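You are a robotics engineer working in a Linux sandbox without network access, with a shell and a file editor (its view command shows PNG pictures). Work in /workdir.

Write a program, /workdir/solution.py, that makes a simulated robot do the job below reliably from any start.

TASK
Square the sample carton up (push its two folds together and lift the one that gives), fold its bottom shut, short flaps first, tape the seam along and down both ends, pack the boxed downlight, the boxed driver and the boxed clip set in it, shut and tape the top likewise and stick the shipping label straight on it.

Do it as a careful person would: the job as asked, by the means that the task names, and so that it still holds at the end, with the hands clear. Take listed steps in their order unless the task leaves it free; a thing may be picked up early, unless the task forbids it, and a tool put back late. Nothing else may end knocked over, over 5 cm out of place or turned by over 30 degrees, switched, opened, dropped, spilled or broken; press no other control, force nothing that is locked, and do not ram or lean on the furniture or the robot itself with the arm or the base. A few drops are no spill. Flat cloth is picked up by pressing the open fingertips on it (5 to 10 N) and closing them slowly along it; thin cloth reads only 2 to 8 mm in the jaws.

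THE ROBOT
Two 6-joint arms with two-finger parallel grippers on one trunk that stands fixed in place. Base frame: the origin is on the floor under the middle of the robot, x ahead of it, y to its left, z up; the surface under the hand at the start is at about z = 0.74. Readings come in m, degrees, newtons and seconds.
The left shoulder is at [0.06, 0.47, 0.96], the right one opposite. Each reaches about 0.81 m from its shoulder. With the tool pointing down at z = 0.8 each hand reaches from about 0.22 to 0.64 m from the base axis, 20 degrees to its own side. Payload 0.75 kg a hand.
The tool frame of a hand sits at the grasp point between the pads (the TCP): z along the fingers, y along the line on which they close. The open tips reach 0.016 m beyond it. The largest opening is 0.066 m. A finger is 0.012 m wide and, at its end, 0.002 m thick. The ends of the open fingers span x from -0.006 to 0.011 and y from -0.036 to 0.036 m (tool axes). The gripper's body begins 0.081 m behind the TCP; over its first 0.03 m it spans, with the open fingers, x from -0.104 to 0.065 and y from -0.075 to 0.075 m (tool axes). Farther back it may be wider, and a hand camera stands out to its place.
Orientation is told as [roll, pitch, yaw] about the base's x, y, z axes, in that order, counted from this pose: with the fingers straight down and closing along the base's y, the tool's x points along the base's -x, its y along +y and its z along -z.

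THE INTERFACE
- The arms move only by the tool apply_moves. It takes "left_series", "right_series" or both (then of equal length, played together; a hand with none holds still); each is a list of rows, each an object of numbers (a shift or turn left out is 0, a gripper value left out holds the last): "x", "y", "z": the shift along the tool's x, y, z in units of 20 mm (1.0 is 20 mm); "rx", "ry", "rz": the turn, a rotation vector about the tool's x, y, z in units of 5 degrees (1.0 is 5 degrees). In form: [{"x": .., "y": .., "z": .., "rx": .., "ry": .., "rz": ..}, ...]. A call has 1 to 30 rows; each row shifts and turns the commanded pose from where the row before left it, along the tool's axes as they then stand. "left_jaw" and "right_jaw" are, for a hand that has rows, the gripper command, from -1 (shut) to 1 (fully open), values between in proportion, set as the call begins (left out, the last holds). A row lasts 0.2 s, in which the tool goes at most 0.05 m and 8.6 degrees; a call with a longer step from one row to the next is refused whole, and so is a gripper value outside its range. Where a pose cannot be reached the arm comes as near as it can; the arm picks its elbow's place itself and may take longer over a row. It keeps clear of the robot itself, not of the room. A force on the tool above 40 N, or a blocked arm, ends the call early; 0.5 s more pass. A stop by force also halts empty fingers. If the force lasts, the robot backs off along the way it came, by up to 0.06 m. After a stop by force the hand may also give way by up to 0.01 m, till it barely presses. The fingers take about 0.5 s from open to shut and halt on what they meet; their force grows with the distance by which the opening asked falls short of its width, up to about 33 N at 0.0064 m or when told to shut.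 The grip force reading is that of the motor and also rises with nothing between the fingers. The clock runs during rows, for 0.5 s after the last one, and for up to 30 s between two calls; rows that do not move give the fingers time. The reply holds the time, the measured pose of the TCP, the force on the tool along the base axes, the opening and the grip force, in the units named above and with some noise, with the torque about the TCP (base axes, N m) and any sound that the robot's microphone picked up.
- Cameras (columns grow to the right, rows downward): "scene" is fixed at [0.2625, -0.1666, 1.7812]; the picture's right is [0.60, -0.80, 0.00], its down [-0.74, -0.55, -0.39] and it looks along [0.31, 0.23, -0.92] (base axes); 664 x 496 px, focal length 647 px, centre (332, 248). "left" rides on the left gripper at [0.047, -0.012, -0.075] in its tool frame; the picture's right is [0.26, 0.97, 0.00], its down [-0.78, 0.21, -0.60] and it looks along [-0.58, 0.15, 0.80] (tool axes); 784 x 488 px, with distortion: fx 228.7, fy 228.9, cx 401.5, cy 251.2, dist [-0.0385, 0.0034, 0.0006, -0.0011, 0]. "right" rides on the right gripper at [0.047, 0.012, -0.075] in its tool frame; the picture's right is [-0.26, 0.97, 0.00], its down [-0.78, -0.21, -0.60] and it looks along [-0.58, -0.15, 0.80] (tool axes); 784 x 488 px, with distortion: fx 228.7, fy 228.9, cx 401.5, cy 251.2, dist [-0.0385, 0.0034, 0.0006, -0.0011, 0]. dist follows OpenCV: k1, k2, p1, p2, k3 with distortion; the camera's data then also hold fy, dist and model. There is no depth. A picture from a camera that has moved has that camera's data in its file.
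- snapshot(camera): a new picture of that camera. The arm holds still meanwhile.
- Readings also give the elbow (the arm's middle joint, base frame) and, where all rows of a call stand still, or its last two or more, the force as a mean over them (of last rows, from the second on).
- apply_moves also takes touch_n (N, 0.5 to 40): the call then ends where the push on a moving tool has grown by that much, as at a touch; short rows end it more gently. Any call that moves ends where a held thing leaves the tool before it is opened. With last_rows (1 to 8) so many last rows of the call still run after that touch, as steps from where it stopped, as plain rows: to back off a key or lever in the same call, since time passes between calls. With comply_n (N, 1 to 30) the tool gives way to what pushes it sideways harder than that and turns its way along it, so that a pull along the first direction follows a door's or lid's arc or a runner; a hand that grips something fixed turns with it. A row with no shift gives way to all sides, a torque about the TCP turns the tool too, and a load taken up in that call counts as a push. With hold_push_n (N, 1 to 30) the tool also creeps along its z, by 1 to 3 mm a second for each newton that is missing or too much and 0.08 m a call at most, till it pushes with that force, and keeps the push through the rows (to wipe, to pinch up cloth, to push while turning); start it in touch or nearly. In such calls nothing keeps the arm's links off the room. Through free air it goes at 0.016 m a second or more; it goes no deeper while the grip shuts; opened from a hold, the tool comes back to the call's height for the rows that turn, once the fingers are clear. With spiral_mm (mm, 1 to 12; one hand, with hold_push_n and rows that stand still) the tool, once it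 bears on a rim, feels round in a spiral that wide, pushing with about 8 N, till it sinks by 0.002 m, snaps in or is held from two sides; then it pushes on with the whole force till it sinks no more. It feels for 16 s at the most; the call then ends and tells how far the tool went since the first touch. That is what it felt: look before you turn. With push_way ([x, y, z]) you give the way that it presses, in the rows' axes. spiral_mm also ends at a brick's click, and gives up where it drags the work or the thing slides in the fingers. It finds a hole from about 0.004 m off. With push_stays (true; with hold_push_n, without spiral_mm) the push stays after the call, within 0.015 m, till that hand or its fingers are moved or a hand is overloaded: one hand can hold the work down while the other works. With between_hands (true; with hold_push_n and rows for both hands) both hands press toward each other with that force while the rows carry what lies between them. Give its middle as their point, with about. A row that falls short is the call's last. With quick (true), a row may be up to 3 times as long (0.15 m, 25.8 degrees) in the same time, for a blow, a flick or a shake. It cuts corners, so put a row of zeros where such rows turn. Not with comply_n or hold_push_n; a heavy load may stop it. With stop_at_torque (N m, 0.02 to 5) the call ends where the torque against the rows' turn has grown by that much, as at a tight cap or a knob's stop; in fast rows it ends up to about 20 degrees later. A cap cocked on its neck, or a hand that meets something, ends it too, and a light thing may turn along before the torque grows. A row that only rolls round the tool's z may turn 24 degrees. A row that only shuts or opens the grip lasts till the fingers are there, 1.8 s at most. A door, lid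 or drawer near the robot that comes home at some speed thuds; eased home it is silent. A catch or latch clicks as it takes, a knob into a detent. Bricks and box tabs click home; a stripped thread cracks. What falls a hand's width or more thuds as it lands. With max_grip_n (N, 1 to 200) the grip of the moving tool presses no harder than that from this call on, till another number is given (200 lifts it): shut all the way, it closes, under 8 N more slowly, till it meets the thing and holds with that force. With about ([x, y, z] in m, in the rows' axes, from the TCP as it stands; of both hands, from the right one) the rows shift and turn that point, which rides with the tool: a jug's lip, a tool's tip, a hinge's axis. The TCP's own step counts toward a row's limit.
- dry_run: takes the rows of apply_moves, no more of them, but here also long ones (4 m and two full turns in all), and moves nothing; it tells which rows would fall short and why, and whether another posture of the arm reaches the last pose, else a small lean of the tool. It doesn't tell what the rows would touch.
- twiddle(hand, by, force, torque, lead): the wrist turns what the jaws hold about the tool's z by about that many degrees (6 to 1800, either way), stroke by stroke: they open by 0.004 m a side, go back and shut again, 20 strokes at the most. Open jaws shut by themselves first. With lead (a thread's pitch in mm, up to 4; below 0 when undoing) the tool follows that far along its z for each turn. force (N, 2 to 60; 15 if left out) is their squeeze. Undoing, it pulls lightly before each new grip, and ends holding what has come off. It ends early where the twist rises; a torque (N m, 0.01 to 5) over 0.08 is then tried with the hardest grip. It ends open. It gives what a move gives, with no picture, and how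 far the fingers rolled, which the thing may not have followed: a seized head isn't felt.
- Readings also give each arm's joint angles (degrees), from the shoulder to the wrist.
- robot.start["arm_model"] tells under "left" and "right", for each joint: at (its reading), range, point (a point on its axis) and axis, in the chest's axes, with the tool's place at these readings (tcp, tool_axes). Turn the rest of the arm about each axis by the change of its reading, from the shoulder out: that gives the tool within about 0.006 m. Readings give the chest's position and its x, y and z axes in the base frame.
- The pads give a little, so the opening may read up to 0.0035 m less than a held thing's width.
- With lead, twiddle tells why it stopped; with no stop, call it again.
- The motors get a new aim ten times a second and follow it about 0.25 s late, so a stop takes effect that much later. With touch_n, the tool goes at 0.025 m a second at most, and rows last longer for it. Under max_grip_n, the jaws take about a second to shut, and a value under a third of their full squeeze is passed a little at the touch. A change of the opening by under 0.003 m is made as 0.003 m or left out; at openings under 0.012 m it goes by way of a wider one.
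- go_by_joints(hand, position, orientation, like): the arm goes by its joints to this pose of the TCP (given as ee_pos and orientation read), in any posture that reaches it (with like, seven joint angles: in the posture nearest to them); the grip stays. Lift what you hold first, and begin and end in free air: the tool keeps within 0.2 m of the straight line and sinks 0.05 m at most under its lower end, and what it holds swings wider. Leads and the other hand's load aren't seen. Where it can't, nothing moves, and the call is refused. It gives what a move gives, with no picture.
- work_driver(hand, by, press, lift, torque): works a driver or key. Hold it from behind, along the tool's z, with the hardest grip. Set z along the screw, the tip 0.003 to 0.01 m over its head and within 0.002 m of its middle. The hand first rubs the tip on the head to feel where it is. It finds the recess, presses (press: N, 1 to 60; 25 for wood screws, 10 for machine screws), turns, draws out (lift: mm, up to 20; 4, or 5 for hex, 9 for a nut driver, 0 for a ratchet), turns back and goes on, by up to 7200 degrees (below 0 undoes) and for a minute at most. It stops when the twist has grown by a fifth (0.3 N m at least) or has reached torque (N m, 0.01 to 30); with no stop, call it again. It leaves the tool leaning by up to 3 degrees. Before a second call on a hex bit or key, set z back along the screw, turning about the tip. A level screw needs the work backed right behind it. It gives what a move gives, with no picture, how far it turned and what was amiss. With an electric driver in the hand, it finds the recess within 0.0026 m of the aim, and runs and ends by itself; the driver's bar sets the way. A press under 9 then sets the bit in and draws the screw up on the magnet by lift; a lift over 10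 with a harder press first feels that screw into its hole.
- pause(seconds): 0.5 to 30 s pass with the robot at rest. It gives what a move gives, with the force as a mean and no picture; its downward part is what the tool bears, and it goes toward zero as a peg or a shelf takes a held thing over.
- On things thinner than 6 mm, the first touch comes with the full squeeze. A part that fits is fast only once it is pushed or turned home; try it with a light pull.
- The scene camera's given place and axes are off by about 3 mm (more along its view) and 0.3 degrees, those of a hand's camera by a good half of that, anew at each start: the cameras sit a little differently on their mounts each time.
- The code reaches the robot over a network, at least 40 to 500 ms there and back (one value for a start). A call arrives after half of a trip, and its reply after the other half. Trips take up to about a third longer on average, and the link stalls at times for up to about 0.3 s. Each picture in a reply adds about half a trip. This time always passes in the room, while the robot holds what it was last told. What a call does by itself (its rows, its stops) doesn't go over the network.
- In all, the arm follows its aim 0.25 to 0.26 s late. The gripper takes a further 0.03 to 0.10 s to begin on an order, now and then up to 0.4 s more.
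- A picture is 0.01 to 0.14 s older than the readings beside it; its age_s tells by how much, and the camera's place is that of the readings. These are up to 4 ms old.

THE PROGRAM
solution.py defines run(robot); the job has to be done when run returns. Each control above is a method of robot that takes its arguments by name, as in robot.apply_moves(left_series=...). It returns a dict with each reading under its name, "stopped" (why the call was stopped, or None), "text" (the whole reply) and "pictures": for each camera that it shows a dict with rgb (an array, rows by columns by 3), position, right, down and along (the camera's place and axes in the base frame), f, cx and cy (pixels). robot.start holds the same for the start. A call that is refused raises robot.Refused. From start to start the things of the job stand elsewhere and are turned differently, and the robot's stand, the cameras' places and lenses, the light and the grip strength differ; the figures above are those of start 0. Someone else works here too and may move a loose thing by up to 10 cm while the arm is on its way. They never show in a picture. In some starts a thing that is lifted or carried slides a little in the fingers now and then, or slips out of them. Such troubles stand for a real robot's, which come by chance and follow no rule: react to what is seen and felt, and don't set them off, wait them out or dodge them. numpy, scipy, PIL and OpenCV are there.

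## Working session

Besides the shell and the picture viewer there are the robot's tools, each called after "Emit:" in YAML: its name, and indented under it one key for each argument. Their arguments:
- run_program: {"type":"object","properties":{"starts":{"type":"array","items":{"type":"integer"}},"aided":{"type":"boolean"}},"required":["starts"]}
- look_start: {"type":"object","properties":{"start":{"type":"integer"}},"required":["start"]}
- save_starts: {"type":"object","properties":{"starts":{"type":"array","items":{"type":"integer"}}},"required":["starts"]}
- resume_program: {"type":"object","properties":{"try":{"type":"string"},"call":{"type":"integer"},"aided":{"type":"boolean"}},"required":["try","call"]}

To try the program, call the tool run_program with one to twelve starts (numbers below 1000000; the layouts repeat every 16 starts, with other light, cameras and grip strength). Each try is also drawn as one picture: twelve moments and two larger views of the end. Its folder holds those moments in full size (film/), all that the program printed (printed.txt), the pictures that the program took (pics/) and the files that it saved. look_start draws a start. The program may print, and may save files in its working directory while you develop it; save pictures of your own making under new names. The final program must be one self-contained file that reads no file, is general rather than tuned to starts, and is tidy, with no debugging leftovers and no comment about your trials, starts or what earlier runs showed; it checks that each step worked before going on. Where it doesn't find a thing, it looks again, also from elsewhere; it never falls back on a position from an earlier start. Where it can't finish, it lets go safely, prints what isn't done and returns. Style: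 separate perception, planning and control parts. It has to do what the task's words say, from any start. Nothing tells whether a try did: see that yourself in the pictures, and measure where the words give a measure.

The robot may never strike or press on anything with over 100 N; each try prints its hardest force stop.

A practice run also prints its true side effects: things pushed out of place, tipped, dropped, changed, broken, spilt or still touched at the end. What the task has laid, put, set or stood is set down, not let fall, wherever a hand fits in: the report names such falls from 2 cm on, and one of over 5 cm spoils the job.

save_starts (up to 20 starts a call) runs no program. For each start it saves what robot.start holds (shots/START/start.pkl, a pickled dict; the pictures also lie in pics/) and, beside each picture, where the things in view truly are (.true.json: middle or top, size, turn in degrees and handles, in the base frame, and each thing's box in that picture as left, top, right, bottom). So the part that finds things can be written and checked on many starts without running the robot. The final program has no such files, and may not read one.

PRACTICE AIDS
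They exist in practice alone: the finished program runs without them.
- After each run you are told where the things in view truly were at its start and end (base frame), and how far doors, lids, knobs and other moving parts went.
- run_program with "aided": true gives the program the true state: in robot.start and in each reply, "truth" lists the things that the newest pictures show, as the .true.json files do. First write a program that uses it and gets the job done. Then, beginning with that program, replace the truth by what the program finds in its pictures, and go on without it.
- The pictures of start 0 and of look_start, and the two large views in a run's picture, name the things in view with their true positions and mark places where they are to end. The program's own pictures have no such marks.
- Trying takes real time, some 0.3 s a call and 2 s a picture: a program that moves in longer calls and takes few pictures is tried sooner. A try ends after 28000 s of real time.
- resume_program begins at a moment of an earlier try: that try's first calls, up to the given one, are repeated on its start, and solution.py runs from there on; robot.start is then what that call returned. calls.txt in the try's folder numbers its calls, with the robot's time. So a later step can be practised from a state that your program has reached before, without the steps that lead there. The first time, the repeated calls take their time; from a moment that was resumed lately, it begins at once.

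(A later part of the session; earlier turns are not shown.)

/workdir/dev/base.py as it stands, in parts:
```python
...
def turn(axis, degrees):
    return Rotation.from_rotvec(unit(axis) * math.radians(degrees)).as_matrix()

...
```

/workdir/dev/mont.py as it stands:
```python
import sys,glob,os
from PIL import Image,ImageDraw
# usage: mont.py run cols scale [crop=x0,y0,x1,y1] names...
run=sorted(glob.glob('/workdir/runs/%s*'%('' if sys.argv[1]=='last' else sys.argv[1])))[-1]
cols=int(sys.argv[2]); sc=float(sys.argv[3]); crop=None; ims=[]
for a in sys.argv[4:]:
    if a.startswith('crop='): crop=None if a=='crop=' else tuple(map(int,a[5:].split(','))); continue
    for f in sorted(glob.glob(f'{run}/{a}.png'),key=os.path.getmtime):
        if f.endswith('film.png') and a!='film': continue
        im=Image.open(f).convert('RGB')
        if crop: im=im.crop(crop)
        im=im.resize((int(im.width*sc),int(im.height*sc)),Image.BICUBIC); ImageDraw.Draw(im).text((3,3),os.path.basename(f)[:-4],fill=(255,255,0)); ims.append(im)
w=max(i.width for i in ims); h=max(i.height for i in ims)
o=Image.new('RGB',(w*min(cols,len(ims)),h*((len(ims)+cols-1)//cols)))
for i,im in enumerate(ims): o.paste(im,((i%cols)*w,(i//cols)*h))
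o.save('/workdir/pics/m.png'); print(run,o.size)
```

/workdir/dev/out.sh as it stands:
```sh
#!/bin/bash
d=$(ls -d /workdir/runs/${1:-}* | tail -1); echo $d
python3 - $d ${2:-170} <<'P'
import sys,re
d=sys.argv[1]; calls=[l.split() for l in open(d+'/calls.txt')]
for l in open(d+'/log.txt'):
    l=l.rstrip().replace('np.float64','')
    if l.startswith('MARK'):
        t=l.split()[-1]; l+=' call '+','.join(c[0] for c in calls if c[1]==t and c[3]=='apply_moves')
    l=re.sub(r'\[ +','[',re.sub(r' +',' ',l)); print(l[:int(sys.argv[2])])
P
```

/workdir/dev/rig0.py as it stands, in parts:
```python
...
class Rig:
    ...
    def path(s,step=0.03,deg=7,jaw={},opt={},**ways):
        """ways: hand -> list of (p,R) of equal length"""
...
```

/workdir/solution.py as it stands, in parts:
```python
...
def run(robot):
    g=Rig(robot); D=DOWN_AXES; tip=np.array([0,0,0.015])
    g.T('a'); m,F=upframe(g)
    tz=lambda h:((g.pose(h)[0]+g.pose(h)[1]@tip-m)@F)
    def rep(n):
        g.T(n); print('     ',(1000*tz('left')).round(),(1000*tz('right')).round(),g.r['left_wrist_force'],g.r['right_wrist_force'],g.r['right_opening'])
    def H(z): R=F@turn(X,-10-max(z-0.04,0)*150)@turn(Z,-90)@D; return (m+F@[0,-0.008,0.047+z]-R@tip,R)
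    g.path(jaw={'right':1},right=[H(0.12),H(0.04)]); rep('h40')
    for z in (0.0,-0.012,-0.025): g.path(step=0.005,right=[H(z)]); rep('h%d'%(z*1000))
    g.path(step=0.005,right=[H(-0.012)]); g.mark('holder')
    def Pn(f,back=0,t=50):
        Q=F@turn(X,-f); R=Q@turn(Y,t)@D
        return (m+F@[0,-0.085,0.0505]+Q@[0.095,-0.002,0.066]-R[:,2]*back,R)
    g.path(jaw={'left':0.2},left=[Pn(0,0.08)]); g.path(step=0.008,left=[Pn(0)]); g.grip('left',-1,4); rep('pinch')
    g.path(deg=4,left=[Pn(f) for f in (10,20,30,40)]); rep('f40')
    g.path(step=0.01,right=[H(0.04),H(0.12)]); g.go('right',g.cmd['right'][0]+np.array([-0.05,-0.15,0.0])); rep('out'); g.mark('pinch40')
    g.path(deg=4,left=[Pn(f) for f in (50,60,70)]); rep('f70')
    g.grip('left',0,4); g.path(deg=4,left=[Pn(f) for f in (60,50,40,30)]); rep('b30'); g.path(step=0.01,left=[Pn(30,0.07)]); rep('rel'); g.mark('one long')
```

```bash
cd /workdir; dev/out.sh 038 260; python3 dev/mont.py last 3 0.9 crop=160,40,580,400 pinch f40 rel
```

```text
/workdir/runs/038_start11
 T a lb=76 rb=74 th=88 mid [398 -47 876] top [-0. -0. -1.] len [-0.82 0.57 0. ] e0.5
 T h40 lb=76 rb=74 th=88 mid [398 -47 876] top [-0. -0. -1.] len [-0.82 0.57 0. ] e0.5
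 [224. -206. 201.] [-2. -4. 75.] [2.0, -1.6, 0.5] [-5.0, -6.2, -2.5] 0.0655
 T h0 lb=90 rb=84 th=88 mid [398 -46 876] top [-0. -0. -1.] len [-0.82 0.57 0. ] e0.5
 [224. -206. 201.] [-2. -7. 46.] [1.4, -2.0, 0.7] [-0.8, -0.4, 4.9] 0.0603
 T h-12 lb=101 rb=96 th=88 mid [398 -46 876] top [-0. 0. -1.] len [-0.82 0.57 0. ] e0.5
 [224. -206. 201.] [-1. -7. 30.] [1.6, -1.6, 0.6] [0.2, 0.6, 2.1] 0.061
 T h-25 lb=108 rb=102 th=88 mid [398 -47 876] top [-0. -0. -1.] len [-0.82 0.57 0. ] e0.5
 [224. -206. 201.] [-0. -7. 19.] [1.6, -1.0, 0.8] [0.4, 1.2, 4.3] 0.0648
MARK holder 253.1 call 106
LIMIT left 18 22 [0.321 0.132 1.052] [56. -12. 117. -15. 30. 189.]
EXITTraceback (most recent call last):
  File "/workdir/dev/mont.py", line 13, in <module>
    w=max(i.width for i in ims); h=max(i.height for i in ims)
ValueError: max() iterable argument is empty
```

```bash
cd /workdir; python3 - <<'E'
s=open('solution.py').read()
a=s.index("    g.path(jaw={'right':1}"); b=s.index("    def Pn")
s=s[:a]+s[b:]
s=s.replace("R=Q@turn(Y,t)@D","R=Q@turn(Y,t)@turn(Z,180)@D")
open('solution.py','w').write(s)
E
```

```text
(no output)
```

Emit:
resume_program:
  try: "038_start11"
  call: 106
  aided: true

```text
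start 11: the program ran to its end; ended at 281 s after 19 calls; force stops 0; side effects: none; picture: runs/039_start11/film.png
truly, at the start (base frame, m): sample carton middle [0.378, 0.009, 0.742], turned -102.0 degrees; boxed downlight middle [0.495, 0.324, 0.761], turned -60.0 degrees; sample carton inside top [0.334, 0.018, 0.828], turned -102.0 degrees; boxed driver middle [0.305, 0.422, 0.756], turned 6.0 degrees; boxed clip set middle [0.321, 0.292, 0.755], turned -37.0 degrees; shipping label middle [0.66, -0.255, 0.815], turned -91.0 degrees; sample carton back wall middle [0.343, -0.158, 0.752], turned to 178.0 degrees (shut 90.0, open 0.0); sample carton back bottom flap middle [0.251, -0.138, 0.752], turned to 0.0 degrees (shut 90.0, open 0.0); sample carton left wall middle [0.385, 0.043, 0.749], turned to 2.0 degrees (shut 90.0, open 0.0); sample carton back top flap middle [0.434, -0.177, 0.752], turned to 0.0 degrees (shut 90.0, open 0.0); sample carton front bottom flap middle [0.286, 0.028, 0.742], turned to 0.0 degrees (shut 90.0, open 0.0); sample carton left bottom flap middle [0.297, 0.062, 0.749], turned to 0.0 degrees (shut 90.0, open 0.0); sample carton front top flap middle [0.469, -0.011, 0.742], turned to 0.0 degrees (shut 90.0, open 0.0); sample carton left top flap middle [0.473, 0.024, 0.749], turned to 0.0 degrees (shut 90.0, open 0.0); leaflet middle [0.727, 0.136, 0.873], turned -86.0 degrees; red tape gun middle [0.428, -0.428, 0.769], turned -16.0 degrees
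truly, at the end (base frame, m): sample carton middle [0.34, -0.138, 0.876], turned -35.0 degrees; boxed downlight middle [0.495, 0.324, 0.761], turned -60.0 degrees; sample carton inside top [0.39, -0.067, 0.921], turned -35.0 degrees; boxed driver middle [0.305, 0.422, 0.756], turned 6.0 degrees; boxed clip set middle [0.321, 0.292, 0.755], turned -37.0 degrees; shipping label middle [0.66, -0.255, 0.815], turned -91.0 degrees; sample carton front bottom flap middle [0.34, -0.139, 0.97], turned to -1.3 degrees (shut 90.0, open 0.0); sample carton left bottom flap middle [0.327, -0.023, 0.93], turned to 81.6 degrees (shut 90.0, open 0.0); sample carton left wall middle [0.292, 0.002, 0.876], turned to 88.7 degrees (shut 90.0, open 0.0); sample carton back bottom flap middle [0.433, -0.013, 0.966], turned to 25.0 degrees (shut 90.0, open 0.0); sample carton right bottom flap middle [0.457, -0.113, 0.926], turned to 86.7 degrees (shut 90.0, open 0.0); sample carton back wall middle [0.443, 0.001, 0.876], turned to 91.3 degrees (shut 90.0, open 0.0); sample carton right wall middle [0.491, -0.139, 0.876], turned to 88.7 degrees (shut 90.0, open 0.0); sample carton left top flap middle [0.292, 0.002, 0.787], turned to -0.0 degrees (shut 90.0, open 0.0); sample carton front top flap middle [0.341, -0.137, 0.783], turned to 2.2 degrees (shut 90.0, open 0.0); sample carton back top flap middle [0.443, 0.001, 0.783], turned to 0.8 degrees (shut 90.0, open 0.0)
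truly, parts that move: sample carton back wall turns from 90 (shut) to 0 (open) degrees: 178 at the start, 91.3 to 178 on the way, 91.3 at the end; sample carton back bottom flap turns from 90 (shut) to 0 (open) degrees: 0 at the start, -1.5 to 52.9 on the way, 25 at the end; sample carton left wall turns from 90 (shut) to 0 (open) degrees: 2 at the start, 2 to 88.7 on the way, 88.7 at the end; sample carton back top flap turns from 90 (shut) to 0 (open) degrees: 0 at the start, 0 to 0.8 on the way, 0.8 at the end; sample carton front bottom flap turns from 90 (shut) to 0 (open) degrees: 0 at the start, -1.3 to 0 on the way, -1.3 at the end; sample carton left bottom flap turns from 90 (shut) to 0 (open) degrees: 0 at the start, 0 to 107.9 on the way, 81.6 at the end; sample carton front top flap turns from 90 (shut) to 0 (open) degrees: 0 at the start, -0.1 to 8.8 on the way, 2.2 at the end; sample carton left top flap turns from 90 (shut) to 0 (open) degrees: 0 at the start, 0 to 0 on the way, -0 at the end
```

```bash
cd /workdir; dev/out.sh 039 260; python3 dev/mont.py last 3 0.9 crop=160,40,580,400 pinch f40 rel
```

```text
/workdir/runs/039_start11
 T a lb=107 rb=101 th=88 mid [395 -50 876] top [-0. 0. -1.] len [-0.82 0.57 0. ] e0.5
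 T pinch lb=107 rb=101 th=88 mid [397 -51 877] top [-0. 0. -1.] len [-0.83 0.56 0. ] e0.5
 [88. -88. 97.] [-3. -6. 21.] [-2.4, 3.1, 0.3] [-0.9, -2.6, 1.2] 0.0637
 T f40 bb=32 lb=106 rb=101 th=88 mid [399 -53 876] top [-0. -0. -1.] len [-0.83 0.56 -0. ] e0.6
 [84. -63. 90.] [-6. -6. 21.] [-1.0, 8.2, 4.9] [-1.6, -3.0, -0.1] 0.0637
 T out bb=33 ft=2 lb=83 rb=88 th=88 mid [396 -58 877] top [0.01 -0.01 -1. ] len [-0.83 0.56 -0.01] e0.5
 [85. -57. 90.] [-44. 142. 157.] [-1.4, 4.7, 2.8] [2.1, 3.6, 1.4] 0.0655
MARK pinch40 269.9 call 117
 T f70 bb=53 lb=86 rb=89 th=88 mid [388 -71 886] top [0.07 0.07 -1. ] len [-0.81 0.58 -0.02] e0.5
 [83. -24. 92.] [-44. 144. 156.] [-3.5, 2.8, 18.7] [2.3, 2.4, 1.3] 0.0655
 T b30 bb=25 ft=2 lb=82 rb=87 th=89 mid [392 -68 876] top [-0. -0. -1.] len [-0.82 0.58 0. ] e0.5
 [85. -56. 85.] [-44. 144. 156.] [1.4, -4.9, -0.1] [2.8, 2.0, 0.8] 0.0655
 T rel bb=25 ft=2 lb=82 rb=87 th=89 mid [392 -68 876] top [-0. -0. -1.] len [-0.82 0.58 0. ] e0.5
 [135. -37. 126.] [-44. 144. 156.] [2.2, -5.6, -1.2] [2.3, 2.6, 1.9] 0.0655
MARK one long 280.6 call 125
/workdir/runs/039_start11 (1134, 324)
```

```bash
cd /workdir; ls; ls dev dev/exp; ls runs | tail -5
```

```text
dev
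pics
runs
shots
show_true.py
solution.py
start0
dev:
__pycache__
base.py
cam.py
cmodel.py
exp
layouts.py
mont.py
out.sh
rig0.py
search_tape.py
st2.py
state

dev/exp:
026.py
033.py
036.py
035_start11
036_start11
037_start11
038_start11
039_start11
```

```bash
cd /workdir; cat dev/base.py; cat dev/rig0.py
```

```text
import math
import numpy as np
from scipy.spatial.transform import Rotation

SIDE = {"left": 1.0, "right": -1.0}
DOWN_AXES = np.diag([-1.0, 1.0, -1.0])
X, Y, Z = np.eye(3)

def unit(v):
    v = np.asarray(v, float)
    return v / np.linalg.norm(v)

def turn(axis, degrees):
    return Rotation.from_rotvec(unit(axis) * math.radians(degrees)).as_matrix()

def rotvec(matrix):
    return Rotation.from_matrix(matrix).as_rotvec(degrees=True)

def axes_from_rpy(rpy):
    return Rotation.from_euler("xyz", rpy, degrees=True).as_matrix() @ DOWN_AXES

def rpy_from_axes(axes):
    import warnings
    with warnings.catch_warnings():
        warnings.simplefilter("ignore")
        return Rotation.from_matrix(axes @ DOWN_AXES).as_euler("xyz", degrees=True)

def tool_axes(z, x=None, y=None):
    z = unit(z)
    if x is not None:
        y = unit(np.cross(z, x))
        return np.column_stack([np.cross(y, z), y, z])
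    x = unit(np.cross(y, z))
    return np.column_stack([x, np.cross(z, x), z])

def wrap(a):
    return (a + 180.0) % 360.0 - 180.0

LIMITS = np.array([[-175, 175], [-104, 70], [2, 178], [-175, 175], [-105, 126], [-175, 175]], float)
UPPER = math.hypot(0.0595, 0.3); BEND = math.degrees(math.atan2(0.0595, 0.3)); FORE = 0.3; HAND = 0.2

def shoulder(hand):
    return np.array([0.06, 0.47 * SIDE[hand], 0.96])

def fk(hand, q):
    s = SIDE[hand]
    a = turn(Z, -s * q[0]) @ turn(Y, q[1])
    elbow = shoulder(hand) + a @ np.array([0.0595, 0, 0.3])
    b = a @ turn(Y, q[2])
    wrist = elbow + b @ Z * FORE
    c = b @ turn(Z, -s * q[3]) @ turn(Y, q[4]) @ turn(Z, -s * q[5])
    return wrist + c @ Z * HAND, c, elbow, wrist

def ik(hand, p, R):
    """all joint sets (both wrist branches), limits not applied"""
    s = SIDE[hand]
    w = p - R[:, 2] * HAND - shoulder(hand)
    d = np.linalg.norm(w)
    if d > UPPER + FORE - 1e-4 or d < 0.05:
        return []
    yaw = math.degrees(math.atan2(w[1], w[0]))
    lean = math.degrees(math.atan2(math.hypot(w[0], w[1]), w[2]))
    a = math.degrees(math.acos((UPPER**2 + d*d - FORE**2) / (2 * UPPER * d)))
    e = 180 - math.degrees(math.acos((UPPER**2 + FORE**2 - d*d) / (2 * UPPER * FORE)))
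    q1, q2 = lean - a - BEND, e + BEND
    m = (turn(Z, yaw) @ turn(Y, q1 + q2)).T @ R
    b = math.degrees(math.acos(max(-1, min(1, m[2, 2]))))
    u = math.degrees(math.atan2(m[1, 2], m[0, 2])); v = math.degrees(math.atan2(m[2, 1], -m[2, 0]))
    return [np.array([-s*yaw, q1, q2, wrap(-s*u), b, wrap(-s*v)]),
            np.array([-s*yaw, q1, q2, wrap(-s*u+180), -b, wrap(-s*v+180)])]

def margin(q):
    return float(min((q - LIMITS[:, 0]).min(), (LIMITS[:, 1] - q).min()))
from base import *
from PIL import Image
from cmodel import cpose
sind=lambda a:math.sin(math.radians(a)); cosd=lambda a:math.cos(math.radians(a))
import builtins
_log=open('log.txt','a')
def print(*a): builtins.print(*a,file=_log,flush=True)
class Rig:
    def __init__(s, robot):
        s.robot=robot; s.r=robot.start; s.truth=robot.start.get('truth')
        s.cmd={h:s.pose(h) for h in SIDE}; s.ang={}; s.known={}; s.cp=None
        import os,pickle
        if s.r['time_s']>0:
            me=np.array([float(v) for v in s.key().split('_')]); f='none'
            import glob
            for c in sorted(glob.glob('/workdir/dev/state/*.pkl'),key=os.path.getmtime):
                d=np.abs(np.array([float(v) for v in os.path.basename(c)[:-4].split('_')])-me)
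                if d[0]<1.0 and d[1:].max()<0.0035: f=c
            if os.path.exists(f): s.cmd,s.ang,s.known,s.cp,s.mem=pickle.load(open(f,'rb'))
            else: print('NO SAVED CMD')
        s.merge()
    mem={}
    def key(s): return '%.1f_%s'%(s.r['time_s'],'_'.join('%.3f'%v for v in list(s.r['left_ee_pos'])+list(s.r['right_ee_pos'])))
    def mark(s,tag):
        import pickle
        s.r=s.robot.apply_moves(left_series=[{}])
        pickle.dump((s.cmd,s.ang,s.known,s.cp,s.mem),open('/workdir/dev/state/%s.pkl'%s.key(),'wb')); print('MARK',tag,s.r['time_s'])
    def merge(s):
        if s.truth:
            s.known.update({t['name']:t for t in s.truth}); s.cp=cpose(s.truth,s.ang) or s.cp
    def mid(s):
        o,R,_=s.cp; th=s.ang.get('th',2); return o+R@np.array([0,-0.085*cosd(th),0.00175+0.085*sind(th)])
    def pose(s,h): return np.array(s.r[h+'_ee_pos']), axes_from_rpy(s.r[h+'_orientation'])
    def q(s,h): return np.delete(s.r[h+'_joint angles'],2)
    def say(s,tag='',hands=SIDE,q=False):
        for h in hands:
            p,R=s.pose(h); c,Rc=s.cmd[h]
            print(f"{tag} t={s.r['time_s']} {h[0]} p={(p*1000).round().astype(int)} err={((p-c)*1000).round().astype(int)} rot={rotvec(R@Rc.T).round().astype(int)} F={s.r[h+'_wrist_force']} op={s.r[h+'_opening']}"+(f' q={s.q(h).round().astype(int)}' if q else ''), [ (k,v) for k,v in s.r.items() if 'sound' in k or 'heard' in k or 'short' in k] or '')
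    def joints(s,h,p,R,like=None):
        k={} if like is None else {'like':[float(v) for v in np.insert(like,2,0)]}
        s.r=s.robot.go_by_joints(hand=h,position=[float(v) for v in p],orientation=[float(v) for v in rpy_from_axes(R)],**k)
        s.cmd[h]=(np.array(p,float),R)
    def rows(s,h,poses):
        p,R=s.cmd[h]; out=[]
        for p2,R2 in poses:
            d=R.T@(p2-p)/0.02; w=rotvec(R.T@R2)/5
            out.append(dict(zip(('x','y','z','rx','ry','rz'),map(float,(*d,*w)))))
            p,R=p2,R2
        s.cmd[h]=(p,R); return out
    def path(s,step=0.03,deg=7,jaw={},opt={},**ways):
        """ways: hand -> list of (p,R) of equal length"""
        n=len(next(iter(ways.values()))); dense={h:[] for h in ways}; last={h:s.cmd[h] for h in ways}
        for i in range(n):
            tgt={h:(np.array(w[i][0],float) if w[i][0] is not None else last[h][0], w[i][1] if w[i][1] is not None else last[h][1]) for h,w in ways.items()}
            k=max(max(math.ceil(np.linalg.norm(tgt[h][0]-last[h][0])/step),math.ceil(np.linalg.norm(rotvec(tgt[h][1]@last[h][1].T))/deg),1) for h in ways)
            for h in ways:
                p,R=last[h]; w=Rotation.from_matrix(tgt[h][1]@R.T).as_rotvec()
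                dense[h]+=[(p+(tgt[h][0]-p)*j/k,Rotation.from_rotvec(w*j/k).as_matrix()@R) for j in range(1,k+1)]
            last=tgt
        N=len(next(iter(dense.values())))
        for h in ways: s.follow(h,dense[h])
        for a in range(0,N,30):
            before=dict(s.cmd)
            k={h+'_series':s.rows(h,dense[h][a:a+30]) for h in ways}
            k.update({h+'_jaw':v for h,v in jaw.items()})
            s.r=s.robot.apply_moves(**k,**opt)
            if s.r['stopped']:
                if 'as much as was asked' not in s.r['stopped']: print('STOPPED',s.r['stopped'])
                for h in ways:
                    pts=[before[h]]+dense[h][a:a+30]; m=s.pose(h)[0]; best=None
                    for (p,R),(p2,R2) in zip(pts,pts[1:]):
                        d=p2-p; t=np.clip((m-p)@d/max(d@d,1e-12),0,1); e=np.linalg.norm(p+t*d-m)
                        if best is None or e<best[0]: best=(e,p+t*d,R2 if t>.5 else R)
                    s.cmd[h]=s.pose(h) if 'now the measured' in s.r['stopped'] else best[1:]
                return False
        return True
    def go(s,h,p=None,R=None,jaw=None,step=0.03,deg=7,**opt):
        return s.path(step=step,deg=deg,jaw={} if jaw is None else {h:jaw},opt=opt,**{h:[(p,R)]})
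    def grip(s,h,jaw,n=3,**opt):
        s.r=s.robot.apply_moves(**{h+'_series':[{}]*n,h+'_jaw':jaw},**opt)
    def snap(s,cam,name=None):
        r=s.robot.snapshot(camera=cam); s.truth=r.get('truth'); s.merge(); pic=r['pictures'][cam]
        if name:
            Image.fromarray(np.asarray(pic['rgb']).astype('uint8')).save(name+'.png')
            import pickle; pickle.dump((pic,{k:v for k,v in s.r.items() if k!='pictures'},s.truth),open(name+'.pkl','wb'))
        return pic
    def show_truth(s,key='carton'):
        for t in s.truth or []:
            if key in t['name']: print('   T',t['name'].replace('sample carton ',''),t.get('centre',t.get('top')),{k:t[k] for k in ('now','yaw','tilt','axis') if k in t})
    def check(s,h,p,R):
        sols=[q for q in ik(h,np.array(p,float),R) if margin(q)>1]
        if not sols: print('UNREACHABLE',h,np.round(p,3),[q.round(0) for q in ik(h,np.array(p,float),R)])
        return bool(sols)
    def T(s,name=None,cam='scene',keys=None):
        s.snap(cam,name); o,R,e=s.cp
        print('  T',name or '',' '.join('%s=%.0f'%kv for kv in sorted(s.ang.items()) if abs(kv[1])>1.5),'mid',(1000*s.mid()).round().astype(int),'top',R[:,0].round(2),'len',R[:,1].round(2),'e%.1f'%(e*1000),[(t['name'][:12],t.get('centre'),t.get('yaw'),t.get('tilt')) for t in s.truth if keys and any(k in t['name'] for k in keys)] or '')
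    def thing(s,name): return s.known.get(name)
    def carton0(s):
        o,R,_=s.cp; ey=unit([R[0,1],R[1,1],0]); return np.array([o[0],o[1],0.74]),np.cross(ey,Z),ey
    def touch(s,h,d,dist=0.04,n=8):
        p,R=s.cmd[h]; s.go(h,p+np.array(d)*dist,touch_n=n,step=0.004); return s.pose(h)

    def follow(s,h,poses):
        q=s.q(h)
        for i,(p,R) in enumerate(poses):
            sols=ik(h,p,R)
            if not sols: raise SystemExit(print('OUT OF REACH',h,i,len(poses),p.round(3)))
            q2=min(sols,key=lambda v:np.abs(wrap(v-q)).sum()); q2=q+wrap(q2-q)
            if margin(q2)<1: raise SystemExit(print('LIMIT',h,i,len(poses),p.round(3),q2.round(0)))
            if np.abs(q2-q).max()>35: print('FAST JOINT',h,i,q.round(0),q2.round(0))
            q=q2
        return q
def safe(main):
    def run(robot):
        try: main(robot)
        except SystemExit: print('EXIT')
    return run
def upframe(g):
    """frame of a standing carton: x along the seam (toward +y side), z up"""
    l=g.cp[1][:,1]; l=unit([l[0],l[1],0]); l=l if l[1]>0 else -l
    return g.mid(),np.column_stack([l,np.cross(Z,l),Z])
def lean(az,t,yaw=0): return turn([-sind(az),cosd(az),0],t)@turn(Z,yaw)@DOWN_AXES if t else turn(Z,yaw)@DOWN_AXES
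```

```bash
cd /workdir; cat solution.py; echo ------; cat dev/exp/036.py; echo -----; cat dev/cmodel.py
```

```text
import sys; sys.path.insert(0,'/workdir/dev')
from rig0 import *
@safe
def run(robot):
    g=Rig(robot); D=DOWN_AXES; tip=np.array([0,0,0.015])
    g.T('a'); m,F=upframe(g)
    tz=lambda h:((g.pose(h)[0]+g.pose(h)[1]@tip-m)@F)
    def rep(n):
        g.T(n); print('     ',(1000*tz('left')).round(),(1000*tz('right')).round(),g.r['left_wrist_force'],g.r['right_wrist_force'],g.r['right_opening'])
    def H(z): R=F@turn(X,-10-max(z-0.04,0)*150)@turn(Z,-90)@D; return (m+F@[0,-0.008,0.047+z]-R@tip,R)
    def Pn(f,back=0,t=50):
        Q=F@turn(X,-f); R=Q@turn(Y,t)@turn(Z,180)@D
        return (m+F@[0,-0.085,0.0505]+Q@[0.095,-0.002,0.066]-R[:,2]*back,R)
    g.path(jaw={'left':0.2},left=[Pn(0,0.08)]); g.path(step=0.008,left=[Pn(0)]); g.grip('left',-1,4); rep('pinch')
    g.path(deg=4,left=[Pn(f) for f in (10,20,30,40)]); rep('f40')
    g.path(step=0.01,right=[H(0.04),H(0.12)]); g.go('right',g.cmd['right'][0]+np.array([-0.05,-0.15,0.0])); rep('out'); g.mark('pinch40')
    g.path(deg=4,left=[Pn(f) for f in (50,60,70)]); rep('f70')
    g.grip('left',0,4); g.path(deg=4,left=[Pn(f) for f in (60,50,40,30)]); rep('b30'); g.path(step=0.01,left=[Pn(30,0.07)]); rep('rel'); g.mark('one long')
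------
import sys; sys.path.insert(0,'/workdir/dev')
from rig0 import *
@safe
def run(robot):
    g=Rig(robot); D=DOWN_AXES; tip=np.array([0,0,0.015])
    g.T('a'); m,F=upframe(g)
    tz=lambda h:((g.pose(h)[0]+g.pose(h)[1]@tip-m)@F)
    def rep(n):
        g.T(n); print('     ',(1000*tz('left')).round(),(1000*tz('right')).round(),g.r['left_wrist_force'],g.r['right_wrist_force'])
    def S(s,f,r=0.055,gap=0.004):
        t=55-43*min(max(f,0),120)/120; R=F@turn(Y,s*t)@turn(Z,-90)@D
        return (m+F@[s*(0.12-r*sind(f)+gap*cosd(f)),0,0.047+r*cosd(f)+gap*sind(f)]-R@tip,R)
    def both(fs,step=0.01,**k): g.path(step=step,jaw={'left':-1,'right':-1},left=[S(1,f,**k) for f in fs],right=[S(-1,f,**k) for f in fs])
    both([0],0.03,gap=0.04)
    both(range(0,131,10)); rep('f130')
    both([138]); rep('f138')
    g.r=robot.pause(seconds=30); g.r=robot.pause(seconds=30); rep('hold')
    both(range(130,69,-10)); both([70],0.02,gap=0.10); rep('rel')
    g.go('left',np.array([0.33,0.25,1.1]),D)
    m,F=upframe(g)
    def Pn(m,F,z): return (m+F@[-0.03,0.0868,z],F@turn(Y,-20)@D)
    g.path(jaw={'right':0.2},right=[Pn(m,F,0.18),Pn(m,F,0.112)]); g.grip('right',-1,4); rep('pinch')
    m2=np.array([0.40,-0.05,m[2]]); a0=math.degrees(math.atan2(F[1,0],F[0,0]))
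    g.path(step=0.01,deg=3,right=[Pn(m+(m2-m)*s,turn(Z,a0+(145-a0)*s),0.114) for s in np.linspace(0,1,7)])
    g.grip('right',0.2,4); g.go('right',g.cmd['right'][0]+Z*0.07); rep('yawed'); g.mark('yawed')
    m,F=upframe(g)
    def Lg(s,f,r=0.06,gap=0.004):
        R=lean(110,38,10) if s<0 else lean(240,35,0)
        return (m+F@[0,s*(0.085-r*sind(f)+gap*cosd(f)),0.0505+r*cosd(f)+gap*sind(f)]-R@tip,R)
    def both(fs,step=0.008,**k): g.path(step=step,jaw={'left':-1,'right':-1},left=[Lg(-1,f,**k) for f in fs],right=[Lg(1,f,**k) for f in fs])
    both([0],0.03,gap=0.03,r=0.12); both([0],0.02,gap=0.025)
    both(range(0,41,10)); rep('l40'); both(range(50,91,10)); rep('l90')
    g.r=robot.pause(seconds=30); g.r=robot.pause(seconds=30); rep('lhold')
    both(range(80,29,-10)); both([30],0.02,gap=0.08); rep('lrel'); g.mark('roof')
-----
from base import *
L,W,T=0.24,0.17,0.0035
FL=0.086
HH={'front':0.0505,'back':0.0505,'left':0.047,'right':0.047}
def walls(th):
    """wall -> (centre, along, inward normal, length); frame: origin front wall centre, x to top, y left, z inward"""
    d=np.array([0,-math.cos(math.radians(th)),math.sin(math.radians(th))]); n=np.cross(X,d)
    A=np.array([0,L/2,T/2]); B=np.array([0,-L/2,T/2])
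    return {'front':(np.zeros(3),Y,Z,L),'back':((A+B)/2+W*d+Z*T/2,Y,-Z,L),
            'left':(A+W/2*d-n*T/2,d,n,W),'right':(B+W/2*d+n*T/2,d,-n,W)}
def centres(th,ang):
    out={}
    for w,(c,a,n,l) in walls(th).items():
        out['sample carton'+('' if w=='front' else ' %s wall'%w)]=c
        for e,s in (('top',1),('bottom',-1)):
            f=math.radians(ang.get(w[0]+e[0],0))
            out['sample carton %s %s flap'%(w,e)]=c+X*s*HH[w]+FL/2*(X*s*math.cos(f)+n*math.sin(f))
    return out
def cpose(truth,ang):
    """updates ang; returns (origin, axes, rms)"""
    for t in truth:
        n=t['name'].split()
        if 'carton' in n and 'now' in t:
            if n[-1]=='wall': ang['th']=180-t['now'] if n[2]=='back' else t['now']
            else: ang[n[2][0]+n[3][0]]=t['now']
    m=centres(ang.get('th',2),ang); P=[];Q=[];U=[];V=[]
    for t in truth:
        if t['name'] in m:
            P.append(m[t['name']]); Q.append(t['centre'])
    if len(P)<3: return None
    P=np.array(P);Q=np.array(Q)
    R=Rotation.align_vectors(Q-Q.mean(0),P-P.mean(0))[0].as_matrix(); o=Q.mean(0)-R@P.mean(0)
    return o,R,np.sqrt(((P@R.T+o-Q)**2).sum(1).mean())
```

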